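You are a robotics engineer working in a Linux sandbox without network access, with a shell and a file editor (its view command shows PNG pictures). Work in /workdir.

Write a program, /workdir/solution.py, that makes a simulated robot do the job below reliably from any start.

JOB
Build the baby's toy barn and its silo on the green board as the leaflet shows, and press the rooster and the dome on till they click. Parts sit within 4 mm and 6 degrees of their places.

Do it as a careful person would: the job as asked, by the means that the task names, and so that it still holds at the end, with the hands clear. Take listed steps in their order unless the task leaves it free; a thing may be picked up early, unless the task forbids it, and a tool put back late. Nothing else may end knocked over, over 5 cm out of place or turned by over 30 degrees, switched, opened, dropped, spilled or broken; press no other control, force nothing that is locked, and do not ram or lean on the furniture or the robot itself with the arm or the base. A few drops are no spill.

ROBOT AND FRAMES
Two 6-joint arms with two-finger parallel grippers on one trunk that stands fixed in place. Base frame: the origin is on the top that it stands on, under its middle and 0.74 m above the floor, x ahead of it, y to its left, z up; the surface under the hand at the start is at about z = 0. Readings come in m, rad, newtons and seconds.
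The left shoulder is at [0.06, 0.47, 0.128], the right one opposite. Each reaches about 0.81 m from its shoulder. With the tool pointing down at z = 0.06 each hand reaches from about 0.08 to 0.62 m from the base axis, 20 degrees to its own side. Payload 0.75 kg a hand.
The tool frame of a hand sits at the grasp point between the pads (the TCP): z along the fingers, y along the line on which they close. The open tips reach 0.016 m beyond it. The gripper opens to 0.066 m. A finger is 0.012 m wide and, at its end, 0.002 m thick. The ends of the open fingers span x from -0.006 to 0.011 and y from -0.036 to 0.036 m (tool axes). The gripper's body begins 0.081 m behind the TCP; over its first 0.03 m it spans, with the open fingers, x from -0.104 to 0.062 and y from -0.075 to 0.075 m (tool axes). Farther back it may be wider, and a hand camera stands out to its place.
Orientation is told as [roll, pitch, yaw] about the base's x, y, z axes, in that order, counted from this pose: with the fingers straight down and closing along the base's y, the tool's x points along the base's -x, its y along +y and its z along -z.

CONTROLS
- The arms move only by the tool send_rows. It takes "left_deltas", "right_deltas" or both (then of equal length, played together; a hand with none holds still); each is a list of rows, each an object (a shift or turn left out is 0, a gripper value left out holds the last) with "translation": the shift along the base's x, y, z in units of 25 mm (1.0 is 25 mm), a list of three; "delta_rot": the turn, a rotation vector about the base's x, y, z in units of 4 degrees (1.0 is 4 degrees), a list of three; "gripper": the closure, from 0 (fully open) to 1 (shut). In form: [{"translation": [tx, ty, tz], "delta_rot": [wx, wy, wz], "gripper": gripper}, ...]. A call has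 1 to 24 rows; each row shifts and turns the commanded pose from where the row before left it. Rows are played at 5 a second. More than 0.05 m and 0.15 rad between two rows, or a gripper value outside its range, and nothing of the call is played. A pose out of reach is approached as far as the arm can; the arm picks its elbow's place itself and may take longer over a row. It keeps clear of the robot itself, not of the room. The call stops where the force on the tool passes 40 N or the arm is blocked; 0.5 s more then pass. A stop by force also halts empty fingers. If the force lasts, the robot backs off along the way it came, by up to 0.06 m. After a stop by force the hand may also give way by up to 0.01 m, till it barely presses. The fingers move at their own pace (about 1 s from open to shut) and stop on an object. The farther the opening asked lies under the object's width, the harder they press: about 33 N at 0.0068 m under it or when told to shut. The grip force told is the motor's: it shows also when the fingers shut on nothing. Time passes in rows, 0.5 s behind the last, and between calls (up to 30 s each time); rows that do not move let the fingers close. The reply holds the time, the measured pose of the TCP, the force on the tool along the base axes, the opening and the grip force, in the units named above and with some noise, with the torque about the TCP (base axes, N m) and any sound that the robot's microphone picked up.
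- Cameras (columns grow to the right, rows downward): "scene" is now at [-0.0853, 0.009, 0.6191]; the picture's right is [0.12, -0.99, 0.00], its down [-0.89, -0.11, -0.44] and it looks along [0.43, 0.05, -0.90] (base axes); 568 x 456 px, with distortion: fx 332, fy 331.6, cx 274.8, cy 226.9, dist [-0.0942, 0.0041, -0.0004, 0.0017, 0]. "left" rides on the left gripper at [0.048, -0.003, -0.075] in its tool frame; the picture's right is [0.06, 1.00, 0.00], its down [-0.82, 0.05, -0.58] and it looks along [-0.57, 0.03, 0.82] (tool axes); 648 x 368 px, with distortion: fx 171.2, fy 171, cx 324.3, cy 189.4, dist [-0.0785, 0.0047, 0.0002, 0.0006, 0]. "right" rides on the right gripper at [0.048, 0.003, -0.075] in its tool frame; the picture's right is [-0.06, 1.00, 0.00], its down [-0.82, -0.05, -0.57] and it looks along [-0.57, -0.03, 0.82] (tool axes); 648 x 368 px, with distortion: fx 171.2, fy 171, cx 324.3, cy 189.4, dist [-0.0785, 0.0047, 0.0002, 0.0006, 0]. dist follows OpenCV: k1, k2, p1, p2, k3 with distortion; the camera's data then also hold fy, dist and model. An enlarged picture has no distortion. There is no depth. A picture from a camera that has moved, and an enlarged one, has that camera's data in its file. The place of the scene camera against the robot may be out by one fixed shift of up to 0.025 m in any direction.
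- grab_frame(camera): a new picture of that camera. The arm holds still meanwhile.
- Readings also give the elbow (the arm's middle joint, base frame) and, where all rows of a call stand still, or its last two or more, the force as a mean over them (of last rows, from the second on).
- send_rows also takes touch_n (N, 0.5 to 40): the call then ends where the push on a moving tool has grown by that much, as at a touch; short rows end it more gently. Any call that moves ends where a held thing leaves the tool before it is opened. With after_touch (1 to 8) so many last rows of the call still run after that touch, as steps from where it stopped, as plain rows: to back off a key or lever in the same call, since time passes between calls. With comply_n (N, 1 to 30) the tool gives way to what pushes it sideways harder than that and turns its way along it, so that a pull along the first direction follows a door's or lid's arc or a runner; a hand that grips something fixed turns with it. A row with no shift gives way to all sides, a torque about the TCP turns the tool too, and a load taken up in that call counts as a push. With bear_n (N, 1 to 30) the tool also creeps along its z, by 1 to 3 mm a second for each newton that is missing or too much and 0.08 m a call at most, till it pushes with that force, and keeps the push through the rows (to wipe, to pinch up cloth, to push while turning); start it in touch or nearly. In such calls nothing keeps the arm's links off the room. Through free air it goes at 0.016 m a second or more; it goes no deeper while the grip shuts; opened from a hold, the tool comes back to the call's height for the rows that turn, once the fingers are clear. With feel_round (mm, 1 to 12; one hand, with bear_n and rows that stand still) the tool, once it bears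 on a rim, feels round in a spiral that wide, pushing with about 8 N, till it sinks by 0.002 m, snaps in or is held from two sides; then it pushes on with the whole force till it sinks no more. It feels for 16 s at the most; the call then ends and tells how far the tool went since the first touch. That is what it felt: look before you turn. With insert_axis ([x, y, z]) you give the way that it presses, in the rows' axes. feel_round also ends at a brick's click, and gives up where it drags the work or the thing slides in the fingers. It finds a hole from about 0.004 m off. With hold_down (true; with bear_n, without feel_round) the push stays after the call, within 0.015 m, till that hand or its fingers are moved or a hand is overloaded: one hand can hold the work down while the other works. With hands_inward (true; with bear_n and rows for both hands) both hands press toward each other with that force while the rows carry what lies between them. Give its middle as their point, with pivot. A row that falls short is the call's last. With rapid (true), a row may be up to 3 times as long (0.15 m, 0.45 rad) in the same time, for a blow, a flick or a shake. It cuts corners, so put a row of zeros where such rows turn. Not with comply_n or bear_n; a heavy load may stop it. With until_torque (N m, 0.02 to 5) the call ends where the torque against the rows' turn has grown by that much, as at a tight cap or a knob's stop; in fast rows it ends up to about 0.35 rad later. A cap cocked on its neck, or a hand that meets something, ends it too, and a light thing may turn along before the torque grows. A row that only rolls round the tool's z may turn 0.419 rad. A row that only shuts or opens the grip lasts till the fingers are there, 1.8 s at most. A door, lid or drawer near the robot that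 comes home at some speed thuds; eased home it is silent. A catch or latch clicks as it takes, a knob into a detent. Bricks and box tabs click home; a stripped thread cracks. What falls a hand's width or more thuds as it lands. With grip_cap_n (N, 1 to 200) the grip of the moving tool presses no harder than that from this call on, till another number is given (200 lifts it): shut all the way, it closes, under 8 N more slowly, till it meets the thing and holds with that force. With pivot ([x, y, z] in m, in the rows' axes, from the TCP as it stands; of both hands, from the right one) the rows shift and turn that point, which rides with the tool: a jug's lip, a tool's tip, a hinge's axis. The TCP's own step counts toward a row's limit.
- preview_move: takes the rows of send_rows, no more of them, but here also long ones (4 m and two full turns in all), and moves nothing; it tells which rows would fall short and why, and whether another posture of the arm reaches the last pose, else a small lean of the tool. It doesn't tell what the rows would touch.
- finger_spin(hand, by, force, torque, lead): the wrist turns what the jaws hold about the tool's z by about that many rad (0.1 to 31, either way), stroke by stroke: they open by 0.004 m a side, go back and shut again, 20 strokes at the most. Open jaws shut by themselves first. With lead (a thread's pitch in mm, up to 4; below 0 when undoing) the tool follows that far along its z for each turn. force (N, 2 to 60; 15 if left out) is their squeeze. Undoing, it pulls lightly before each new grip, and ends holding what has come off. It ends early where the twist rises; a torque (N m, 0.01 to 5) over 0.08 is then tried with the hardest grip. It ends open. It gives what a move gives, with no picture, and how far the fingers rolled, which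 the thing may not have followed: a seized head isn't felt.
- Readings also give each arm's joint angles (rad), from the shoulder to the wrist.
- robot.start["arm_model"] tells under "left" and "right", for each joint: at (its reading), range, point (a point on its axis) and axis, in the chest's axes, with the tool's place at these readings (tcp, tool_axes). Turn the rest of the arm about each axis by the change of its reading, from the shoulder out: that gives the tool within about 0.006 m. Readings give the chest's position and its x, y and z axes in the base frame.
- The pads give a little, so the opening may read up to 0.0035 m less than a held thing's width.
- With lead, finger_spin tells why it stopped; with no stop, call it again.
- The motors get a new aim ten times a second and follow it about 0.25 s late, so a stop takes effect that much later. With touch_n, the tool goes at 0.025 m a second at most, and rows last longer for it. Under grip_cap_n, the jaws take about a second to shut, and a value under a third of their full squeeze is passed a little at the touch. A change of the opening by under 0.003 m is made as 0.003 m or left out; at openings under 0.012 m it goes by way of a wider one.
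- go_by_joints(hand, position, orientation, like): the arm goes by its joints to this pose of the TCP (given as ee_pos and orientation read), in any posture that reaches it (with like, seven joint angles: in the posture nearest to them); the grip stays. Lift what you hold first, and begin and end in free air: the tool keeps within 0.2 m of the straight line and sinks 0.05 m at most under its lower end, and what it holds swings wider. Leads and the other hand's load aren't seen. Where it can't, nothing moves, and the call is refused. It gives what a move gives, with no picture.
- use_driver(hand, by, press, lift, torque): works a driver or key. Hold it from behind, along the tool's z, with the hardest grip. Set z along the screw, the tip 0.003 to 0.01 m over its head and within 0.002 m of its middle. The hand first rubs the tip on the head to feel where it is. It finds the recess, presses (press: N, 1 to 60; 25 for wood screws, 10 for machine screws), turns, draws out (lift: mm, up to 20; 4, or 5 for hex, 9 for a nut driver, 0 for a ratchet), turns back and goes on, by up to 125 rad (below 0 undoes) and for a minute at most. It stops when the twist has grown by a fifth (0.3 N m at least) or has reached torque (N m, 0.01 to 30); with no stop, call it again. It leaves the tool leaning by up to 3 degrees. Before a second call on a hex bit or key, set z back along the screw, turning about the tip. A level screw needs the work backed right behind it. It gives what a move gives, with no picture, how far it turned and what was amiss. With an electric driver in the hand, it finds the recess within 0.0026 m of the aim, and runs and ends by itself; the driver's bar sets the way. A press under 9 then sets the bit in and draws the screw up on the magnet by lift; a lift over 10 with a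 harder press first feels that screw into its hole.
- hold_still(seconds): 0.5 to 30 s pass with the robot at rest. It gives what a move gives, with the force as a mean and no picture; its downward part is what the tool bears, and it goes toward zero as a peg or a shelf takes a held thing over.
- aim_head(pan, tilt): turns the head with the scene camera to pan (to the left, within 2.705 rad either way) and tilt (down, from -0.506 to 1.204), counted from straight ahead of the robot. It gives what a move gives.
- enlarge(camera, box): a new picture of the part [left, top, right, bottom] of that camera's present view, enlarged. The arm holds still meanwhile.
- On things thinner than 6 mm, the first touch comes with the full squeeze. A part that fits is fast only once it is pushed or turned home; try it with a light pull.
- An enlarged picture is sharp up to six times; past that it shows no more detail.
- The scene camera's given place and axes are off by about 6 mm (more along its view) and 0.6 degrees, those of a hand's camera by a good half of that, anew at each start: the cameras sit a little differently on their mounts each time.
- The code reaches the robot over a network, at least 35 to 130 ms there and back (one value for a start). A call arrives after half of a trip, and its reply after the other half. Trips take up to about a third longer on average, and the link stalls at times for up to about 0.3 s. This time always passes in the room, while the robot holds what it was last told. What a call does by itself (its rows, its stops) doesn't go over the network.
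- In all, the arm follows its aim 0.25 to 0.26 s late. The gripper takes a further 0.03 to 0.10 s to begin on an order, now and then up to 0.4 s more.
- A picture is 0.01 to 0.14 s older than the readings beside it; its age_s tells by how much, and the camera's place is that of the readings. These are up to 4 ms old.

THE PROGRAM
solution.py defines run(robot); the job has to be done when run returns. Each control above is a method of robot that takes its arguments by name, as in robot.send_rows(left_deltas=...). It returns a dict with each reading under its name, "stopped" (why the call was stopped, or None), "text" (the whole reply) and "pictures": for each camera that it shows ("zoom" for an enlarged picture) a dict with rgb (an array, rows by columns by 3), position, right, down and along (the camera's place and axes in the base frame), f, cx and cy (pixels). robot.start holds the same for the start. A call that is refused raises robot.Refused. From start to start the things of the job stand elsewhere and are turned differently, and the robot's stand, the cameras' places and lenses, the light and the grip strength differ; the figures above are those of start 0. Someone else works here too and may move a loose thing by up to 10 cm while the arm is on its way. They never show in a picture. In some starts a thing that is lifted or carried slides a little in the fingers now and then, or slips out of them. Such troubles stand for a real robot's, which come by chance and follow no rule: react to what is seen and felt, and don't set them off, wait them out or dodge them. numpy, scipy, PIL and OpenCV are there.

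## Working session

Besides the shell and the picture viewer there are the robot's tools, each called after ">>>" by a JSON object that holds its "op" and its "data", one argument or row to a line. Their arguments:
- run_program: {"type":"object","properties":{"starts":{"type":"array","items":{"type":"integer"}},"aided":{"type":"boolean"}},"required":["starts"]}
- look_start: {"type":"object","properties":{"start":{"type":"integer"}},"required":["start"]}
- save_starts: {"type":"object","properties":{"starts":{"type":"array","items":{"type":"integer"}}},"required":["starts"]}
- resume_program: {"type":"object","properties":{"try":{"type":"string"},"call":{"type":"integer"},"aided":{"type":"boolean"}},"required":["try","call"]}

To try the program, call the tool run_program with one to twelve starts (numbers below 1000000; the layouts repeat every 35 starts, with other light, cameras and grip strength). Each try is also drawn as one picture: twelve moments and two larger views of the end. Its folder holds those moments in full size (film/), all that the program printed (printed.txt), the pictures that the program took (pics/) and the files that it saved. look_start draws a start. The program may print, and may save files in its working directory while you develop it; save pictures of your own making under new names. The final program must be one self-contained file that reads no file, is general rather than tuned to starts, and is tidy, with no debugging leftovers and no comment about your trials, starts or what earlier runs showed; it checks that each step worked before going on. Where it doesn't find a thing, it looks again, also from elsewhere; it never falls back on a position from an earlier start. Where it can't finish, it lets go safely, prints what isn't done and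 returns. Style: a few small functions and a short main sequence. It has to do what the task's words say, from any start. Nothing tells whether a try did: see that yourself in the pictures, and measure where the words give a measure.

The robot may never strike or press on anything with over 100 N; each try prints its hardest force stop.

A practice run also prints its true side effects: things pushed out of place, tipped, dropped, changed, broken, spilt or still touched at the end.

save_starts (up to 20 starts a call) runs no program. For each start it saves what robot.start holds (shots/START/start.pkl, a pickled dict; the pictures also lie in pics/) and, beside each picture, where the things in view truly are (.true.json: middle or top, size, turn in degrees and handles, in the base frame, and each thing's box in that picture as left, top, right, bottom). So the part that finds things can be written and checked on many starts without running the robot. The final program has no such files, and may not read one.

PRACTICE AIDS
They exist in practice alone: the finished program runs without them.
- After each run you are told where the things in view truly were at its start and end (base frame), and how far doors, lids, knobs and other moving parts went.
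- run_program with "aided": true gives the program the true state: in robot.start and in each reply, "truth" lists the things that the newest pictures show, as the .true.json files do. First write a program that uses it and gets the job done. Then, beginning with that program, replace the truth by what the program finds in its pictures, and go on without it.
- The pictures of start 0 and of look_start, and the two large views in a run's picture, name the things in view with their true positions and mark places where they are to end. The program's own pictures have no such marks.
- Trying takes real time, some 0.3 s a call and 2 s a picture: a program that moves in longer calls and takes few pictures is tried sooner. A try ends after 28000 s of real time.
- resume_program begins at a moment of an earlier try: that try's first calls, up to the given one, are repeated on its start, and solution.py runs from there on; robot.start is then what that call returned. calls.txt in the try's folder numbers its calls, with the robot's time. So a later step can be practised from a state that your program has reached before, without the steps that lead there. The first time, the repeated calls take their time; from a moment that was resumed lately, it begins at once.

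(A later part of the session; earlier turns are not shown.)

```bash
cd /workdir; cat dev/p7*.py
```

```text
# ---------------------------------------------------------------- taking and passing parts

def on_top(shift, angle):
    """The covariance of a thing that may have been pushed over the table (mm, degrees)."""
    return spread((shift, shift, 0.3), (0.1, 0.1, angle))


def sight(bench, arm, part, doubt):
    """Looks at a part that the hand is near. It has to be where it was, give or take the doubt (mm, degrees)."""
    if part.parent is None:
        loose = {part: spread((doubt, doubt, doubt / 2), (doubt / 4, doubt / 4, doubt))}
    elif part.parent in bench.things:
        loose = {part.parent: spread((doubt, doubt, 1), (0.3, 0.3, doubt / 2)), part: spread(1, 1.5)}
    else:
        loose = {part: spread(doubt / 4, doubt / 8) + bench.other(arm).in_grip(doubt / 3)[part]}
    views = bench.look(arm, loose, corners_of(loose, 3 * doubt))
    if not bench.shows(views, part) or bench.denies(views, list(loose)[0]):
        raise Mishap(f"the {part.name} is not where it was")


def approach(bench, arm, part, grasp, opening):
    """Brings the fingers to a pose on a part, by sight."""
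    bench.travel(arm, arm.joints_for(part.world @ grasp @ pose(-BACK * Z)), opening)
    sight(bench, arm, part, 4)
    arm.slide(part.world @ grasp @ pose(-BACK / 2 * Z))
    sight(bench, arm, part, 1.5)
    arm.slide(part.world @ grasp, 8 * MM)
    arm.settle(part.world @ grasp, arm.hand, (1, 1, 1.2), 1.5, 8)


def grip(bench, arm, part, grasp, width):
    """Closes a hand on a part, which may be in the other hand."""
    approach(bench, arm, part, grasp, ajar(width))
    try:
        arm.grip(0)
    except Mishap:      # the robot halts if the part slides out of the other hand as this one takes it
        for each in bench.arms:
            each.sync()
        arm.grip(0)
    if not -4 * MM < arm.width - width < 2.5 * MM:
        raise Mishap(f"the {part.name} was not gripped well")
    slip = gap(inverse(part.world @ grasp) @ arm.hand.T, np.eye(4))
    part.haunts = part.haunts if bench.other(arm).held else (Frame(part.T, part.parent),)
    part.parent, part.T = arm.hand, inverse(grasp @ moved(np.eye(4), slip * [1, 0, 1, 0, 1, 0]))
    arm.held, arm.pinch = part, arm.width


def release(arm):
    """Opens the fingers and draws the hand back along them."""
    width, arm.held = arm.pinch if arm.held else arm.width, None
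    arm.grip(ajar(width))
    arm.slide(arm.hand.T @ pose(-BACK * Z))


def check_grip(bench, arm):
    """Sees how a part sits in the fingers."""
    if abs(arm.width - arm.pinch) > 3 * MM:
        raise Mishap(f"the {arm.held.name} has left the fingers")
    bench.look(arm, arm.in_grip(1.5), corners_of([arm.held], 15))


def lift(bench, arm):
    """Raises the held part till it is free of what it stood in."""
    heights = np.arange(LIFTS[-1], 0.14, 10 * MM)
    room = clearance(carry(raised(arm.held.world, heights), arm.held.shape.edges[:, :3]), 0, bench.but(arm.held))
    arm.slide(raised(arm.hand.T, heights[np.argmax(room > 8 * MM)]), 8 * MM)


def best_turn(bench, arm, goal):
    """Of the turns in which the held part looks as at the goal, the least awkward: how much so, and the turn."""
    part = arm.held
    grasps = goal @ KINDS[part.name].turns @ inverse(part.T)
    costs = strain(arm, visit(grasps, entry_heights(part, goal)), arm.pinch, bench.but(part))
    return costs.min(), KINDS[part.name].turns[costs.argmin()]


def choose_hand(bench, giver, goal):
    """Passes the held part to the other hand if that one can better take it to the goal. Gives who holds it."""
    part, taker, direct = giver.held, bench.other(giver), best_turn(bench, giver, goal)[0]
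    if direct < DETOUR + 1 or not KINDS[part.name].passes:
        return giver
    cost, *way = best_handover(part, giver, [(0, inverse(part.T), giver.pinch)], taker, goal, bench.but(part))
    note('HANDOVER direct %.1f pass %.1f' % (direct, cost))
    if direct <= cost + DETOUR:
        return giver
    bench.travel(giver, giver.joints_for(way[1] @ inverse(part.T)))
    check_grip(bench, giver)
    grip(bench, taker, part, *way[2:])
    release(giver)
    bench.go_home(giver)
    check_grip(bench, taker)
    return taker


def resting_places(bench, part):
    """Where a part can be put aside: a wall in a free slot of its stand, anything else on the table."""
    if "wall" not in part.name:
        spots = free_spots(part, bench.but(part))[:12]
        return [Frame(spot @ rest) for rest in [np.eye(4)] + resting_poses(part)[::9] for spot in spots]
    stand = next(thing for thing in bench.things if thing.name == "stand")
    slots = [Frame(pose(np.array(place) * MM), stand) for _, place in CONTENTS["stand"]]
    return [slot for slot in slots if all(np.linalg.norm(slot.place - wall.place) > 0.01 for wall in bench.on(stand))]


def set_down(bench, arm, wish=None):
    """Puts the held part aside: where it is wished, if the hand can, or else on a free spot."""
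    part = arm.held
    spots = ([] if wish is None else [Frame(wish)]) + resting_places(bench, part)
    if spots and spots[0].parent:
        arm = choose_hand(bench, arm, spots[0].world)
    spot = next((spot for spot in spots if np.isfinite(best_turn(bench, arm, spot.world)[0])), None)
    if spot is None:
        raise Unfinished(f"there is no spot for the {part.name}")
    if spot.parent:
        return put(bench, arm, spot)
    spot = spot.T @ best_turn(bench, arm, spot.T)[1]
    bench.travel(arm, arm.joints_for(arm.grasp_for(part, raised(spot, HOVER))))
    check_grip(bench, arm)
    arm.slide(arm.grasp_for(part, raised(spot, GAP)), 6 * MM)
    arm.settle(raised(spot, -MM), part, (3, 3, 1.2), 1, 8)
    part.parent, part.T = None, raised(part.world, spot[2, 3] - part.place[2])
    release(arm)


def fetch(bench, parts, goal):
    """Gets one of these parts into a hand that can take it to the goal."""
    for _ in range(4):
        arm, spot = next((arm for arm in bench.arms if arm.held), None), None
        if arm is None:
            leg = min((best_way(bench.arms, part, goal, bench.but(part)) for part in parts), key=price)
            note('LEG', leg.part.name, leg.arm.name, 'cost %.1f' % leg.cost, 'spot', leg.spot is not None, 'axis', leg.grasp[:3, 2], leg.grasp[:3, 3] * 1000)
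            if np.isinf(leg.cost):
                raise Unfinished(f"neither arm can get at the {leg.part.name}")
            arm, spot = leg.arm, leg.spot
            bench.go_home(bench.other(arm))
            grip(bench, arm, leg.part, leg.grasp, leg.width)
            lift(bench, arm)
        check_grip(bench, arm)
        if arm.held in parts:
            arm = choose_hand(bench, arm, goal if spot is None else spot)
            if spot is None and np.isfinite(best_turn(bench, arm, goal)[0]):
                return arm
        set_down(bench, arm, spot)
    raise Mishap(f"no hand got a good hold of the {parts[0].name}")


# ---------------------------------------------------------------- fitting parts

Entry = namedtuple("Entry", "tip mouth depth")      # a frame on the held part, where it goes in, and how far (mm)
ASIDE = np.array([0 * X, 0 * X, Y, -Y, X, -X])      # to which side of a mouth a tip is aimed, from try to try


def watch(bench, arm, goal, seats, place):
    """Looks at the held part, at a place on its way to the goal and at the loose parts there."""
    part, loose = arm.held, {goal.root: on_top(1, 0.4), **arm.in_grip(0.7)}
    loose.update({seat: play(seat, seat.world, (0.3, 0.3, 0.1), 0.7) for seat in seats})
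    views = bench.look(arm, loose, np.vstack([corners_of([part] + seats), place + box((-35,) * 3, (35,) * 3) * MM]))
    if bench.denies(views, part) or bench.denies(views, goal.root):
        raise Mishap(f"the {goal.root.name} or the {part.name} is not where it was")


def arrive(bench, arm, goal):
    """Brings the held part over its goal, and the other hand's camera beside it."""
    part, base = arm.held, goal.root
    bench.travel(arm, arm.joints_for(arm.grasp_for(part, raised(goal.world, entry_heights(part, goal.world)[-1]))))
    bench.stand_by(arm, visit(arm.grasp_for(part, goal.world), entry_heights(part, goal.world)))
    views = bench.look(arm, {base: on_top(3, 1), **arm.in_grip(1.5)}, corners_of([base, part]))
    if not bench.shows(views, base) or not bench.shows(views, part):
        raise Mishap(f"the {base.name} or the {part.name} is not where it was")


def offset(frame, T):
    """The step, in the axes of a pose, from that pose to a frame."""
    return gap(inverse(T) @ frame.world, np.eye(4))


def inside(entry):
    x, y, z = offset(entry.tip, entry.mouth.world)[:3] / MM
    return z < -2.5 and abs(x) < 6 and abs(y) < 3


def enter(bench, arm, goal, entries, seats, shift):
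    """Brings each tip in turn over its mouth, this exactly (mm), and lowers it in. What isn't in is tried anew."""
    part, shift, checks, sinks = arm.held, np.array(shift), 0, []
    for _ in range(24):
        if not (entries_left := list(itertools.dropwhile(inside, entries))):
            return
        if np.isinf(best_turn(bench, arm, goal.world)[0]):
            raise Mishap(f"the {part.name} has slid too far in the fingers")
        tip, mouth, depth = entries_left[0]
        aim = mouth.world @ pose(ASIDE[sinks.count(tip) % len(ASIDE)] * np.minimum(3 * shift, 1.3) * MM)
        above = arm.arc(arm.joints_for(arm.grasp_for(tip, aim)), GAP)
        hover = arm.pose_at(above) @ inverse(arm.hand.T) @ tip.world
        miss = abs(offset(tip, hover))
        note('   miss', len(entries_left), offset(tip, hover))
        if checks > 4 or checks and (miss[:3] < [1.5, 1.5, 2] * shift * MM).all() and miss[3:].max() < 3 * DEG:
            arm.sink(tip.place[2] - mouth.place[2] + depth * MM)
            checks, sinks = 0, sinks + [tip]
        else:
            if (rise := max(entry.mouth.place[2] - entry.tip.place[2] for entry in entries_left)) > -MM:
                arm.slide(raised(arm.hand.T, rise + GAP + 2 * MM), 6 * MM)
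            if abs(offset(tip, hover)[:3]).max() > GAP or miss[3:].max() > 3 * DEG:
                arm.slide(arm.grasp_for(tip, hover), 6 * MM)
            arm.settle(hover, tip, shift, (1.5, 1.5, 0.6))
            checks += 1
        watch(bench, arm, goal, seats, mouth.place)
        note('   sunk' if not checks else '   at', offset(tip, mouth.world), 'F', arm.force)
    raise Mishap(f"the {part.name} did not go in")


def lower(bench, arm, goal, seats):
    """Slides the held part down by sight, and eases it where it binds. Tells whether it got to its place."""
    part, aim, height, binds = arm.held, np.inf, np.inf, 0
    while True:
        before, (*aside, height) = height, offset(part, goal.world)[:3]
        note('   lower', offset(part, goal.world), 'F', arm.force)
        if height < 2.5 * MM or binds == 3:
            return height < 4 * MM
        if height > min(aim + 6 * MM, before - MM) or np.linalg.norm(aside) > 2.3 * MM:
            binds += 1
            arm.settle(raised(goal.world, height + 2 * MM), part, (0.7, 0.7, 2), 1, 6)
        aim = height - 25 * MM if height > 30 * MM else -MM
        arm.slide(arm.grasp_for(part, raised(goal.world, aim)), 5 * MM)
        watch(bench, arm, goal, seats, goal.place)


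def press(arm, frame, most):
    """Presses straight down with a frame on the hand, harder and harder, till it clicks or gives way."""
    seat = aim = frame.world
    for force in range(3, most + 1, 3):
        if arm.clicked or arm.force[2] > most or frame.place[2] < seat[2, 3] - 4 * MM:
            break
        aim = raised(pose(0.6 * (seat - frame.world)[:3, 3] * [1, 1, 0]) @ aim, frame.place[2] - aim[2, 3])
        arm.push(frame, aim, force)
        note('   push', force, gap(inverse(seat) @ frame.world, np.eye(4)), 'F', arm.force)
    arm.push(frame, raised(seat, frame.place[2] - seat[2, 3]), 0)


def groove(post, goal):
    """The top of that groove of a post which faces a wall's place, turned like that place."""
    tops = carry(post.world, ring(5.2, 99, 4) * MM)
    mouth = Frame(pose(min(tops, key=lambda top: np.linalg.norm(top - goal.place)), goal.world[:3, :3]))
    mouth.attach(post)
    return mouth


def fit_wall(bench, arm, goal):
    """Tips a wall so that one lower corner goes into its groove first, then the other; then slides it down."""
    wall, posts, entries = arm.held, [], []
    half = np.vstack(wall.shape.corners)[:, 0].max()
    side = np.sign((inverse(wall.world) @ arm.camera.world)[0, 3])
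    for end, room, depth in ((side, 2.3, 8), (-side, 1.0, 8)):
        corner = end * half * X
        posts.append(min(bench.placed("post"), key=lambda post: np.linalg.norm(post.place - carry(goal.world, corner))))
        mouth = groove(posts[-1], goal)
        mouth.T = mouth.T @ pose(-end * room * MM * X) @ about(Y, side * min(7.5 * MM / half, 8.5 * DEG))
        entries.append(Entry(Frame(pose(corner), wall), mouth, depth))
    enter(bench, arm, goal, entries, posts, (0.8, 0.22, 1.5))
    arm.slide(arm.grasp_for(wall, raised(goal.world, 66 * MM)), 4 * MM)
    lower(bench, arm, goal, posts)


def fit_part(bench, arm, goal):
    """Puts the held part into its socket or over its peg, and presses it if it is one that clicks."""
    part, seats = arm.held, [] if goal.parent is goal.root else [goal.parent]
    mouth = Frame(pose(entry_depth(part, goal.world) * Z), goal)
    enter(bench, arm, goal, [Entry(part, mouth, 7)], seats, (0.5, 0.5, 1.5))
    if lower(bench, arm, goal, seats) and part.name in BUTTONS:
        press(arm, part, 30)


def inspect(bench, arm, part, fall=0.0):
    """Sees where a part has come to rest, which may have sunk by up to so much since it was let go."""
    part.world = raised(part.world, -fall / 2)
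    loose = {part.root: on_top(1, 0.4), part: spread((1.5, 1.5, 1.5 + fall / 2 / MM), 1.5)}
    if not bench.shows(bench.look(arm, loose, corners_of([part], 30)), part):
        raise Mishap(f"the {part.name} is not where it was put")


def put(bench, arm, goal):
    """Fits the held part into its place and lets go of it."""
    part, goal.T = arm.held, goal.T @ best_turn(bench, arm, goal.world)[1]
    part.haunts += (goal,)
    arrive(bench, arm, goal)
    try:
        (fit_wall if "wall" in part.name and goal.root is bench.board else fit_part)(bench, arm, goal)
    except Mishap:
        if not arm.clicked:
            raise
    part.attach(goal.parent)
    if part.name in BUTTONS and part.place[2] < goal.place[2] + 4 * MM:
        part.world = goal.world
    release(arm)
    inspect(bench, arm, part, max(part.place[2] - goal.place[2], 0))


def press_home(bench, part):
    """Presses a part that lies loosely in its place, with the edge of the shut fingertips."""
    (x, z), turns = BUTTONS[part.name], about(Z, np.arange(0, 360, 20 if part.name == "dome" else 180) * DEG)
    ways = []
    for arm, lean in itertools.product(bench.arms, range(-48, 49, 12)):
        edge = np.array([2.5 - 4.5 * np.sign(lean), 0, 16]) * MM
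        touches = pose(np.array([x, 0, z]) * MM) @ turns @ about(Z, 90 * DEG) @ about(Y, lean * DEG) @ DOWN @ pose(-edge)
        costs = strain(arm, visit(part.world @ touches, LIFTS[:1]), 0, bench.but(part)) + (lean / 30) ** 2
        ways.append((costs.min(), arm, touches[costs.argmin()], edge))
    cost, arm, touch, edge = min(ways, key=lambda way: way[0])
    if np.isinf(cost):
        raise Unfinished(f"neither arm can press the {part.name}")
    bench.go_home(bench.other(arm))
    approach(bench, arm, part, raised(touch, MM), 0)
    press(arm, Frame(pose(edge), arm.hand), 42)
    arm.slide(arm.hand.T @ pose(-BACK * Z))
    inspect(bench, arm, part)


# ---------------------------------------------------------------- the job

# The leaflet's steps: each part with its place (mm) and its turn (degrees) on the board.
STEPS = [("post", (x, y, 8), 0) for x, y in SOCKETS] + [
    ("window wall", (-40, 48, 22), 0), ("end wall", (-110, 0, 22), 90), ("end wall", (30, 0, 22), 90),
    ("door wall", (-40, -48, 22), 0), ("roof", (-40, 0, 101), 0), ("rooster", (-40, 0, 187), 0),
    ("drum", (100, 0, 22), 0), ("drum", (100, 0, 70), 0), ("dome", (100, 0, 118), 0)]
BUTTONS = {"rooster": (-2.5, 33.7), "dome": (0, 34)}        # where (x, z) to press the parts that click


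def goal_of(bench, step):
    """The frame of a step's place. The rooster's rides on the roof, the others on the board."""
    name, place, yaw = step
    goal = Frame(pose(np.array(place) * MM) @ about(Z, yaw * DEG), bench.board)
    for roof in bench.placed("roof") if name == "rooster" else ():
        goal.world = pose(carry(roof.world, 86 * MM * Z), goal.world[:3, :3])
        goal.attach(roof)
    return goal


def sits(part, goal):
    """Whether a part is within 4 mm, at its foot and at its top, and within 6 degrees of its place."""
    axis = np.outer([0, np.vstack(part.shape.corners)[:, 2].max()], Z)
    off = np.linalg.norm(carry(part.world, axis) - carry(goal.world, axis), axis=1).max()
    askew = min(np.linalg.norm(gap(T, part.world)[3:]) for T in goal.world @ KINDS[part.name].turns)
    return off < 4 * MM and (askew < 6 * DEG or part.name in ("drum", "dome"))


def seated(bench, step):
    """The part that sits in a step's place, if any."""
    return next((part for part in bench.placed(step[0]) if sits(part, goal_of(bench, step))), None)


def undone(bench):
    return [step for step in STEPS if (step[0] not in bench.clicked if step[0] in BUTTONS else not seated(bench, step))]


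def build(bench, step):
    """Does one step, and sees that the part sits in its place and has clicked if it should."""
    goal, used = goal_of(bench, step), [seated(bench, other) for other in STEPS]
    for arm in bench.arms:
        arm.clicked = False
    try:
        if part := seated(bench, step):
            press_home(bench, part)
        else:
            put(bench, fetch(bench, [thing for thing in bench.but(*used) if thing.name == step[0]], goal.world), goal)
    finally:
        bench.clicked.update(step[0] for arm in bench.arms if arm.clicked)
    note('PLACED', step[0], *[offset(p, goal.world) for p in bench.placed(step[0]) if np.linalg.norm(p.place - goal.place) < 0.03])
    if step in undone(bench):
        raise Mishap(f"the {step[0]} is not home yet")


def clear_hands(bench):
    """Takes both hands out from among the things, and home."""
    reply = bench.robot.hold_still(seconds=1)
    for arm in bench.arms:
        arm.read(reply)
        if arm.held and abs(arm.width - arm.pinch) > 3 * MM:
            arm.held.attach(None)
            bench.things, bench.lost, arm.held = bench.but(arm.held), bench.lost + [arm.held], None
    for arm in sorted((arm for arm in bench.arms if arm.away), key=lambda arm: bool(arm.held)):
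        if arm.held:
            lift(bench, arm)
        elif clearance(*arm.balls(arm.joints, arm.width), bench.things) < 15 * MM:
            release(arm)
        bench.go_home(arm)


def recover(bench):
    """Brings the hands clear, and sees where everything is."""
    clear_hands(bench)
    for arm in bench.arms:
        arm.sync()
    bench.take_stock()


def prepare(bench):
    """Clears the view, learns the robot's errors and finds the parts."""
    for arm in bench.arms:
        arm.sync()
        arm.follow([arm.arc(arm.joints, 0.1), arm.home], PACE, OPEN)
    bench.find_wall()
    bench.find_board()
    bench.find_leaflet()
    for arm in bench.arms:
        bench.calibrate(arm)
    bench.find([new_group(name) for name in ("stand", "holder", "roof", "drum", "drum", "dome", "rooster")])


def assemble(bench):
    """Does the steps in their order. After a mishap, and at the end, it takes stock and goes on from there."""
    for attempt in range(20):
        try:
            if attempt:
                recover(bench)
                if not undone(bench):
                    return
            while undone(bench):
                build(bench, undone(bench)[0])
        except Mishap as mishap:
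            print("Mishap:", mishap)
            for arm in bench.arms:
                arm.snags += [arm.joints] * arm.away
    raise Unfinished("too many mishaps")


def let_go(bench):
    """Sets down what the hands still hold, and takes them clear."""
    try:
        clear_hands(bench)
        for arm in bench.arms:
            if arm.held:
                set_down(bench, arm)
        clear_hands(bench)
    except (Unfinished, Mishap, bench.robot.Refused) as reason:
        print("The hands could not be cleared:", reason)


def run(robot):
    bench = Bench(robot)
    try:
        prepare(bench)
        assemble(bench)
        print("Done: the barn and its silo stand, and the rooster and the dome have clicked.")
    except (Unfinished, Mishap, robot.Refused) as reason:
        print("Stopped:", reason)
        let_go(bench)
        print("Not done:", ", ".join(step[0] for step in (undone(bench) if bench.board else STEPS)))
```

```bash
cd /workdir; cat dev/p6*.py; cat dev/p1*.py
```

```text
# ---------------------------------------------------------------- seeing where things are

HEAD_TILT, PACE = 0.95, 36 * MM
COLOURS = {"board": GREEN, "stand": RED, "holder": WHITE, "roof": GREY, "drum": BLUE, "dome": WHITE,
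           "rooster": YELLOW, "post": WHITE, "window wall": RED, "end wall": RED, "door wall": RED}
CONTENTS = {"stand": [(name, (0, y, 8)) for name, y in
                      (("door wall", -75), ("end wall", -25), ("end wall", 25), ("window wall", 75))],
            "holder": [("post", (0, y, 5)) for y in (-84, -28, 28, 84)]}
SIDES = {"rooster": (100, -100, 0), "post": (90, 0), "drum": (0, 90), "dome": (0, 180),
         "window wall": (90, 0), "end wall": (90, 0), "door wall": (90, 0)}


class Unfinished(Exception):
    """The job can't be carried on."""


def new_group(name):
    """A thing of this name, followed by what stands in it."""
    root = Frame(np.eye(4), None, SHAPES[name], name)
    return [root] + [Frame(pose(np.array(p) * MM), root, SHAPES[n], n) for n, p in CONTENTS.get(name, ())]


def corners_of(things, margin=0.0):
    points = np.vstack([thing.corners for thing in things])
    return np.vstack([points + margin * MM * step for step in np.vstack([np.eye(3), -np.eye(3)])])


def resting_poses(root):
    """The ways in which a thing may lie on the table."""
    tipped = about(X, np.array(SIDES.get(root.name, [0])) * DEG)
    lowest = carry(tipped, np.vstack(root.shape.corners))[..., 2].min(1)
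    yaws = about(Z, np.arange(0, 180 if root.name in ("post", "roof", "drum") else 360, 10) * DEG)
    return [yaw @ T for T in raised(tipped, -lowest)
            for yaw in yaws[:1 if root.name in ("drum", "dome") and abs(T[2, 2]) > 0.9 else None]]


class Bench:
    """The robot and what it knows of the things before it."""

    def __init__(self, robot):
        self.robot, self.arms = robot, [Arm(robot, "left"), Arm(robot, "right")]
        self.level, self.head = np.eye(4), np.eye(4)        # the head camera's error, and its pose as told
        self.things, self.board = [Frame(np.eye(4), shape=fixtures_shape())] + [arm.foot for arm in self.arms], None
        self.lost = []                                      # the parts that have left a hand unseen
        self.clicked = set()                                # the names of the parts that have clicked

    def other(self, arm):
        return self.arms[arm is self.arms[0]]

    def but(self, *parts):
        return [thing for thing in self.things if thing not in parts]

    def on(self, *frames):
        return [thing for thing in self.things if any(thing.rides_on(frame) for frame in frames)]

    def placed(self, name):
        return [thing for thing in self.on(self.board) if thing.name == name]

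    def screens(self):
        """All that may hide a thing."""
        return self.things + [f for arm in self.arms for f in (arm.hand, arm.forearm, arm.upper, *arm.fingers)]

    # -- pictures

    def view(self, arm, points=None):
        """A picture by an arm's camera, or by the head's for None, enlarged round the points if they are in sight."""
        name = arm.name if arm else "scene"
        lens = self.robot.start["pictures"][name]
        size = np.array(lens["rgb"].shape[1::-1])
        low, high = np.zeros(2), size
        if points is not None:
            local = carry(inverse(arm.camera.world if arm else self.level @ self.head), points)
            slopes = local[:, :2] / np.maximum(local[:, 2:], 0.01)
            squares = np.minimum((slopes ** 2).sum(1, keepdims=True), 5)
            pixels = slopes * (1 + squares * (lens["dist"][0] + squares * lens["dist"][1])) * lens["f"]
            pixels += [lens["cx"], lens["cy"]]
            low, high = np.maximum(pixels.min(0) - 7, 0), np.minimum(pixels.max(0) + 7, size)
            if (high - low).min() < 16:
                return None
            span = size * np.clip(((high - low) / size).max(), 1 / 6, 1)
            low = np.clip((low + high - span) / 2, 0, size - span)
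            high = low + span
        picture = self.robot.enlarge(camera=name, box=[int(round(v)) for v in (*low, *high)])["pictures"]["zoom"]
        if arm:
            arm.note_camera(picture)
            return View(picture, arm.camera)
        self.head = camera_pose(picture)
        return View(picture, Frame(self.level @ self.head))

    def turn_head(self, pan):
        self.robot.aim_head(pan=pan, tilt=HEAD_TILT)
        return self.view(None)

    def look(self, arm, loose, points):
        """Fits the hands at work, and the loose frames (frame: covariance), to pictures of these points."""
        arms = [arm] + [other for other in self.arms if other is not arm and other.away]
        seen = {eye: view for eye in [None] + arms if (view := self.view(eye, points))}
        views, screens = list(seen.values()), self.screens()
        priors = {**{eye.hand: eye.hand_doubt()[0] for eye in arms}, **loose}
        anchors = {frame: frame.T.copy() for frame in priors}
        free = [frame for frame in loose if not frame.rides_on(arm.hand)]
        for eye, view in seen.items() if free else ():
            frame, more = (eye.hand, spread(1 if None in seen else 4, 0.2)) if eye else (free[0], 0)
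            search([view], self.on(*free), screens, frame, priors[frame] + more)
        for frame, prior in loose.items():
            for share in (1, 0.1) if prior[:3, :3].trace() > (3 * MM) ** 2 else (1,):
                search(views, self.on(frame), screens, frame, prior * share, rounds=5, tries=200)
        left = refine(views, self.on(*loose), screens, priors, anchors)
        for eye in arms:
            eye.learn(left[eye.hand])
            if eye.held in loose:
                self.follow_slip(eye, views)
        return views

    def follow_slip(self, arm, views):
        """Seeks a held part farther afield if the pictures bear it out badly: it may have slid in the fingers."""
        part, screens = arm.held, self.screens()
        start = best = part.T
        share, count = support(views, part, screens)
        merit = share * count / (count + 30) + 0.08
        for scale in (2, 2, 4, 4, 4, 8, 8, 8) if share < 0.7 else ():
            part.T = start
            prior = arm.in_grip(scale)
            for narrowing in (1, 0.1):
                search(views, [part], screens, part, prior[part] * narrowing)
            refine(views, [part], screens, prior)
            share, count = support(views, part, screens)
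            if share * count / (count + 30) > merit:
                merit, best = share * count / (count + 30), part.T
            if share > 0.8:
                break
        part.T = best

    def shows(self, views, thing):
        """Whether the pictures bear out that a thing is where it is thought to be."""
        share, count = support(views, thing, self.screens())
        return share > 0.45 and count > 15

    def denies(self, views, thing):
        """Whether the pictures show the place of a thing, but not the thing."""
        share, count = support(views, thing, self.screens())
        return share < 0.35 and count > 30

    # -- finding things

    def match(self, view, group, prior):
        """Fits a thing, with what it carries, to one picture. Gives the share of their edges that are found."""
        screens = self.screens() + [thing for thing in group if thing not in self.things]
        search([view], group, screens, group[0], prior)
        refine([view], group, screens, {group[0]: prior})
        shares, counts = np.array([support([view], thing, screens) for thing in group]).T
        return shares @ counts / (counts.sum() + 25)

    def spot(self, group, wide, arm):
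        """Looks for a thing, with what it carries, in a wide picture and then closely. Tells if it is there."""
        root, tried = group[0], []
        root.parent, members = None, group[1:] if root.name in CONTENTS else [root]
        bases = [thing for thing in self.things if thing.name in BASES and root.haunts and root.name not in BASES]
        known = [thing for thing in self.but(*bases) if thing.name]
        recipe = root, members or [root], COLOURS[root.name] if members else WOOD, resting_poses(root), known, bases
        haunts = [(haunt.world, spread(4, 2)) for haunt in root.haunts]
        prior = spread((7, 7, 4 if self.board else 18), (0.6, 0.6, 6))
        for T in [T for T, _ in haunts] + guesses(wide, *recipe):
            if len(tried) == 4 + len(haunts) or any(np.linalg.norm(T[:3, 3] - place) < 0.06 for place in tried):
                continue
            tried.append(T[:3, 3])
            root.world = T
            close, fits = self.view(arm, corners_of(group, 20)), []
            for root.T, doubt in haunts + [(T, prior) for T in guesses(close, *recipe)[:4]] if close else ():
                fits.append((self.match(close, group, doubt), root.T))
            if fits and max(share for share, _ in fits) > 0.5:
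                root.T = max(fits, key=lambda fit: fit[0])[1]
                root.attach(next((h.parent for h in root.haunts if np.linalg.norm(h.place - root.place) < 0.015), None))
                self.things += group
                return True
        return False

    def outlooks(self):
        """Wide pictures of the table: by the head, turned this way and that, and then by the hands."""
        for pan in (0, -0.55, 0.55):
            yield self.turn_head(pan), None
        for arm in self.arms[::-1] if self.board else ():
            for x, y in ((0.08, 0.66), (0.36, 0.55), (0.42, 0.15), (0.12, 0.15)):
                q, costs = self.viewpoints(arm, np.array([x, y * arm.side, 0]))
                if len(q):
                    self.travel(arm, q[costs.argmin()])
                    yield self.view(arm), arm
            self.go_home(arm)

    def find(self, groups):
        """Finds these things, each with what it carries."""
        self.things = self.but(*sum(groups, []))
        for wide, arm in self.outlooks() if groups else ():
            groups = [group for group in groups if not self.spot(group, wide, arm)]
            if not groups:
                break
        self.turn_head(0)
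        if groups:
            raise Unfinished("not found: " + ", ".join(group[0].name for group in groups))

    def find_board(self):
        """Finds the board, and by it how the head camera stands over the table."""
        group = new_group("board")
        self.find([group])
        self.board = group[0]
        flat = pose(self.board.place * [1, 1, 0]) @ about(Z, heading(self.board.world))
        self.level, self.board.T = flat @ inverse(self.board.T), flat

    def find_leaflet(self):
        """Finds the leaflet, which stands facing the robot, so as to keep clear of it."""
        leaflet, wide, fits = new_group("leaflet")[0], self.view(None), []
        for x, y in itertools.product(np.arange(0.42, 0.66, 0.07), np.arange(-0.3, 0.31, 0.1)):
            leaflet.T = pose((x, y, 0)) @ about(Z, -90 * DEG)
            for share in (1, 0.1):
                score = search([wide], [leaflet], [], leaflet, spread((30, 40, 3), (0.1, 0.1, 10)) * share, 5, 200)
            fits.append((score, leaflet.T))
        score, leaflet.T = max(fits, key=lambda fit: fit[0])
        if score > 0.3:
            self.things.append(leaflet)

    def find_wall(self):
        """Finds where the table ends on the left, and keeps the arms from the wall and the window sill there."""
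        view, ys = self.turn_head(0.6), np.arange(0.54, 0.9, 0.005)
        pixels = view.project(np.array([[(x, y, 0) for y in ys] for x in np.arange(0.45, 0.75, 0.02)]))[0]
        tones = cv2.remap(view.tones, pixels.astype(np.float32), None, cv2.INTER_LINEAR)
        warmth = np.median(tones[..., 1] - tones[..., 2], axis=0)
        edge = ys[2:-2][np.argmax(warmth[:-4] - warmth[4:])]
        wall = solid(((-900, -5, 0), (900, 200, 900)), ((-900, -70, 420), (-200, 0, 900)))
        self.things.append(Frame(pose(edge * Y), shape=wall))

    def take_stock(self):
        """Looks at everything again, and finds what is no longer where it was."""
        missed = []
        for root in [thing for thing in self.things if thing.parent is None and thing.name in COLOURS]:
            if view := self.view(None, corners_of(self.on(root), 10)):
                self.match(view, self.on(root), spread((2, 2, 0.5), (0.1, 0.1, 1)))
                gone = [thing for thing in self.on(root) if self.denies([view], thing)]
                missed += [root] if root in gone else gone
        for thing in missed:
            thing.haunts = (Frame(thing.T, thing.parent),) + thing.haunts[-1:]
            thing.attach(None)
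        groups = [[thing] + [rider for rider in self.on(thing) if rider is not thing] for thing in missed]
        groups, self.lost = groups + [[part] for part in self.lost], []
        self.find(groups)

    # -- moving about

    def way(self, arm, q, opening=None):
        return route(arm, q, arm.width if opening is None else opening, self.but(arm.held), self.other(arm))

    def travel(self, arm, q, opening=None):
        """Takes an arm to these joint angles; the other one makes room if it has to and can."""
        way, other = self.way(arm, q, opening), self.other(arm)
        if way is None and other.away and (aside := self.way(other, other.home)) is not None:
            other.follow(aside, PACE)
            way = self.way(arm, q, opening)
        if way is None:
            raise Mishap(f"the {arm.name} arm has no clear way")
        arm.follow(way, PACE, opening)

    def go_home(self, arm):
        if arm.away:
            self.travel(arm, arm.home)

    def viewpoints(self, arm, place, distances=(0.3, 0.34), lean=0.9, lowest=0.2):
        """Joint angles from which an arm's camera looks at a place, and how awkward each set is."""
        yaws, leans, distances = RANDOM.uniform([-np.pi, -0.3, distances[0]], [np.pi, lean, distances[1]], (600, 3)).T
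        poses = pose(place) @ about(Z, yaws) @ about(Y, -leans) @ pose(np.outer(distances, Z)) @ DOWN
        poses = poses @ about(Y, 0.17) @ pose(-arm.mount[:3, 3])
        q = arm.joints_for(poses)
        costs = strain(arm, poses[:, None], OPEN, self.things) + 20 * np.maximum(lowest - poses[:, 2, 3], 0)
        return q[np.isfinite(costs)], (costs + 0.2 * abs(q[:, 5]))[np.isfinite(costs)]

    def stand_by(self, arm, way):
        """Puts the other camera where it sees the held part from the side, clear of the hand's way (poses)."""
        other, part = self.other(arm), arm.held
        points = carry(raised(part.world, -HOVER), part.shape.edges[::12, :3])
        place = np.r_[part.place[:2], part.place[2] - HOVER + 15 * MM]
        q, costs = self.viewpoints(other, place, (0.18, 0.5), 1.35, 0.1)
        eyes, balls = (other.pose_at(q) @ other.camera.T)[:, :3, 3], other.balls(q, other.width)
        costs = costs + 4 * (1 - abs(unit(eyes - place) @ arm.hand.T[:3, 1])) + 5 * np.linalg.norm(eyes - place, axis=1)
        sight = np.linspace(place, self.head[:3, 3], 12), np.linspace(50, 0, 12) * MM
        costs += between(balls, sight) < 0
        middles, radii = arm.balls(arm.joints_for(way), OPEN)
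        busy = np.vstack([*middles, points]), np.r_[np.tile(radii, len(way)), np.zeros(len(points))]
        screens, choices = self.but(part) + [arm.hand, arm.forearm, arm.upper], []
        for i in np.argsort(costs):
            if len(choices) < 15 and between((balls[0][i], balls[1]), busy) > 50 * MM:
                hid = np.any([hidden(eyes[i], points, screen, 0) for screen in screens], axis=0).mean()
                choices.append((costs[i] + 6 * hid, i))
        for _, i in sorted(choices)[:5]:
            if (way := self.way(other, q[i])) is not None:
                return other.follow(way, PACE)

    def calibrate(self, arm):
        """Learns how the camera sits on the hand, by the fingertips, and the arm's errors, by the board."""
        views, prior = [self.view(arm, carry(arm.hand.T, box((-8, -42, -14), (16, 42, 20)) * MM))], spread(4, 0.01)
        search(views, arm.fingers, [], arm.camera, prior)
        refine(views, arm.fingers, [], {arm.camera: prior})
        q, costs = self.viewpoints(arm, self.board.place)
        for _ in range(min(4, len(q))):
            best = q[costs.argmin()]
            costs += 3 * np.exp(-((q - best) ** 2).sum(1) / 0.6)
            self.travel(arm, best)
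            self.look(arm, {self.board: spread(0.5, 0.1)}, self.board.corners)
        self.go_home(arm)
"""Builds the toy barn and its silo on the green board, in the leaflet's order.

Every part has an edge model. The models are fitted to the pictures of the head and hand
cameras, which gives the true poses of hands, parts and places; the arms are steered by those.
"""
import itertools
from collections import namedtuple
from operator import attrgetter

import cv2
import numpy as np
from scipy.linalg import block_diag
from scipy.spatial import ConvexHull
from scipy.spatial.transform import Rotation

MM, DEG = 0.001, np.pi / 180
X, Y, Z = np.eye(3)
RANDOM = np.random.default_rng(0)


# ---------------------------------------------------------------- poses

def unit(v):
    return v / np.maximum(np.linalg.norm(v, axis=-1, keepdims=True), 1e-12)


def pose(place=(0, 0, 0), axes=np.eye(3)):
    T = np.zeros(np.broadcast_shapes(np.shape(place)[:-1], np.shape(axes)[:-2]) + (4, 4))
    T[..., :3, :3], T[..., :3, 3], T[..., 3, 3] = axes, place, 1
    return T


def about(axis, angles):
    """The poses turned by these angles about an axis."""
    cross, angles = np.cross(np.eye(3), axis), np.asarray(angles)[..., None, None]
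    return pose(axes=np.eye(3) + np.sin(angles) * cross + (1 - np.cos(angles)) * (cross @ cross))


def turn(rotvec):
    return pose(axes=Rotation.from_rotvec(rotvec).as_matrix())


def inverse(T):
    return np.linalg.inv(T)


def carry(T, points):
    return points @ T[..., :3, :3].swapaxes(-1, -2) + (T[:3, 3] if T.ndim == 2 else T[..., None, :3, 3])


def moved(T, step):
    """T shifted by step[:3] and turned about its own origin by step[3:]."""
    return pose(T[:3, 3] + step[:3], turn(step[3:])[:3, :3] @ T[:3, :3])


def gap(goal, T):
    """The step that moves T to the goal."""
    return np.r_[goal[:3, 3] - T[:3, 3], Rotation.from_matrix(goal[:3, :3] @ T[:3, :3].T).as_rotvec()]


def raised(T, height):
    return pose(np.multiply.outer(height, Z)) @ T


def heading(T):
    return np.arctan2(T[1, 0], T[0, 0])


def spread(shift, angle):
    """A covariance from the uncertainty of a shift (mm) and of a turn (degrees), each per axis or for all."""
    return np.diag(np.r_[np.broadcast_to(shift, 3) * MM, np.broadcast_to(angle, 3) * DEG] ** 2)


def play(frame, pivot, shift, angle):
    """The covariance of a frame that may shift and turn this much in the axes of a pivot, and about it."""
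    axes = pivot[:3, :3]
    lever = np.block([[axes, np.cross(axes.T, frame.place - pivot[:3, 3]).T], [np.zeros((3, 3)), axes]])
    return lever @ spread(shift, angle) @ lever.T


# ---------------------------------------------------------------- shapes (drawn in mm, kept in m)

GREEN, RED, WHITE, GREY, BLUE, SLATE, YELLOW, WOOD, BLACK = range(9)


def box(low, high):
    return np.array(list(itertools.product(*zip(low, high))), float)


def ring(radius, z, count=12):
    angles = np.arange(count) * 2 * np.pi / count
    return np.c_[radius * np.cos(angles), radius * np.sin(angles), np.full(count, z)]


class Shape:
    """Points along a thing's edges, each with its two faces' normals, and convex blocks that fill the thing."""

    def __init__(self, spacing=3.0):
        self.spacing = spacing
        self.edges = np.zeros((0, 13))      # point, two normals, two colours, rounding, is it sharp
        self.blocks = []                    # the planes of each block
        self.corners = []                   # the corners of each block

    def add(self, points, first, second, colour, beyond=None, rounding=0.0, sharp=True):
        facts = [colour, colour if beyond is None else beyond, rounding * MM, sharp]
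        columns = [points * MM, unit(np.array(first, float)), unit(np.array(second, float)), facts]
        rows = np.hstack([np.broadcast_to(c, (len(points), np.shape(c)[-1])) for c in columns])
        self.edges = np.vstack([self.edges, rows])

    def edge(self, a, b, first, second, colour, spacing=None, **more):
        count = max(2, round(np.linalg.norm(b - a) / (spacing or self.spacing)))
        self.add(a + np.outer((np.arange(count) + 0.5) / count, b - a), first, second, colour, **more)

    def block(self, corners):
        corners = np.array(corners, float) * MM
        hull = ConvexHull(corners)
        self.blocks.append(np.unique(hull.equations.round(6), axis=0))
        self.corners.append(corners[hull.vertices])

    def prism(self, outline, low, high, colour, axes=np.eye(3), **more):
        """The edges of an anticlockwise outline drawn out from low to high along the last of the axes."""
        outline = np.array(outline, float)
        sides = np.roll(outline, -1, 0) - outline
        normals = unit(np.c_[sides[:, 1], -sides[:, 0]]) @ axes[:2]
        bottom, top = (outline @ axes[:2] + level * axes[2] for level in (low, high))
        for i in range(len(outline)):
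            j = (i + 1) % len(outline)
            self.edge(bottom[i], bottom[j], -axes[2], normals[i], colour, **more)
            self.edge(top[i], top[j], axes[2], normals[i], colour, **more)
            if sides[i, 0] * sides[j, 1] > sides[i, 1] * sides[j, 0]:
                self.edge(bottom[j], top[j], normals[i], normals[j], colour, **more)

    def cuboid(self, low, high, colour, **more):
        (a, b, c), (d, e, f) = low, high
        self.prism([(a, b), (d, b), (d, e), (a, e)], c, f, colour, **more)
        self.block(box(low, high))

    def lathe(self, profile, colour, centre=(0, 0, 0), count=60):
        """A turned shape; the profile lists (radius, height) upward along the outside."""
        profile = np.array(profile, float)
        sides = np.diff(profile, axis=0)
        normals = unit(np.c_[sides[:, 1], -sides[:, 0]])
        half = turn(np.pi / count * Z)[:3, :3]
        for i, normal in enumerate(normals):
            steps = max(1, round(np.linalg.norm(sides[i]) / min(self.spacing, 2)))
            faces = ring(*normal, count)
            for k in range(steps if abs(normal[0]) > 0.01 else 0):
                radius, z = profile[i] + sides[i] * (k + 0.5) / steps
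                self.add(ring(radius, z, count) + centre, faces @ half, faces @ half.T, colour, sharp=False)
            if i:
                many = int(np.clip(2 * np.pi * profile[i, 0] / self.spacing, 20, count))
                self.add(ring(*profile[i], many) + centre, ring(*normals[i - 1], many), ring(*normal, many),
                         colour, sharp=normals[i - 1] @ normal < 0.5)

    def paint(self, outline, normal, colour, beyond):
        """The border of a patch of colour; it runs anticlockwise about the face's normal."""
        outline = np.array(outline, float)
        for a, b in zip(outline, np.roll(outline, -1, 0)):
            out = 0.02 * unit(np.cross(b - a, normal))
            self.edge(a, b, normal - out, normal + out, colour, beyond=beyond)


class Frame:
    """A pose that may ride on another one, with the shape of the thing that is there."""

    haunts = ()     # the frames at which the thing may well turn up if it is missed

    def __init__(self, T, parent=None, shape=None, name=""):
        self.T, self.parent, self.shape, self.name = T, parent, shape, name

    @property
    def world(self):
        return self.T if self.parent is None else self.parent.world @ self.T

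    @world.setter
    def world(self, T):
        self.T = T if self.parent is None else inverse(self.parent.world) @ T

    @property
    def place(self):
        return self.world[:3, 3]

    def attach(self, parent):
        world, self.parent = self.world, parent
        self.world = world

    @property
    def corners(self):
        return carry(self.world, np.vstack(self.shape.corners))

    @property
    def root(self):
        return self if self.parent is None else self.parent.root

    def rides_on(self, other):
        return self is other or (self.parent is not None and self.parent.rides_on(other))
```

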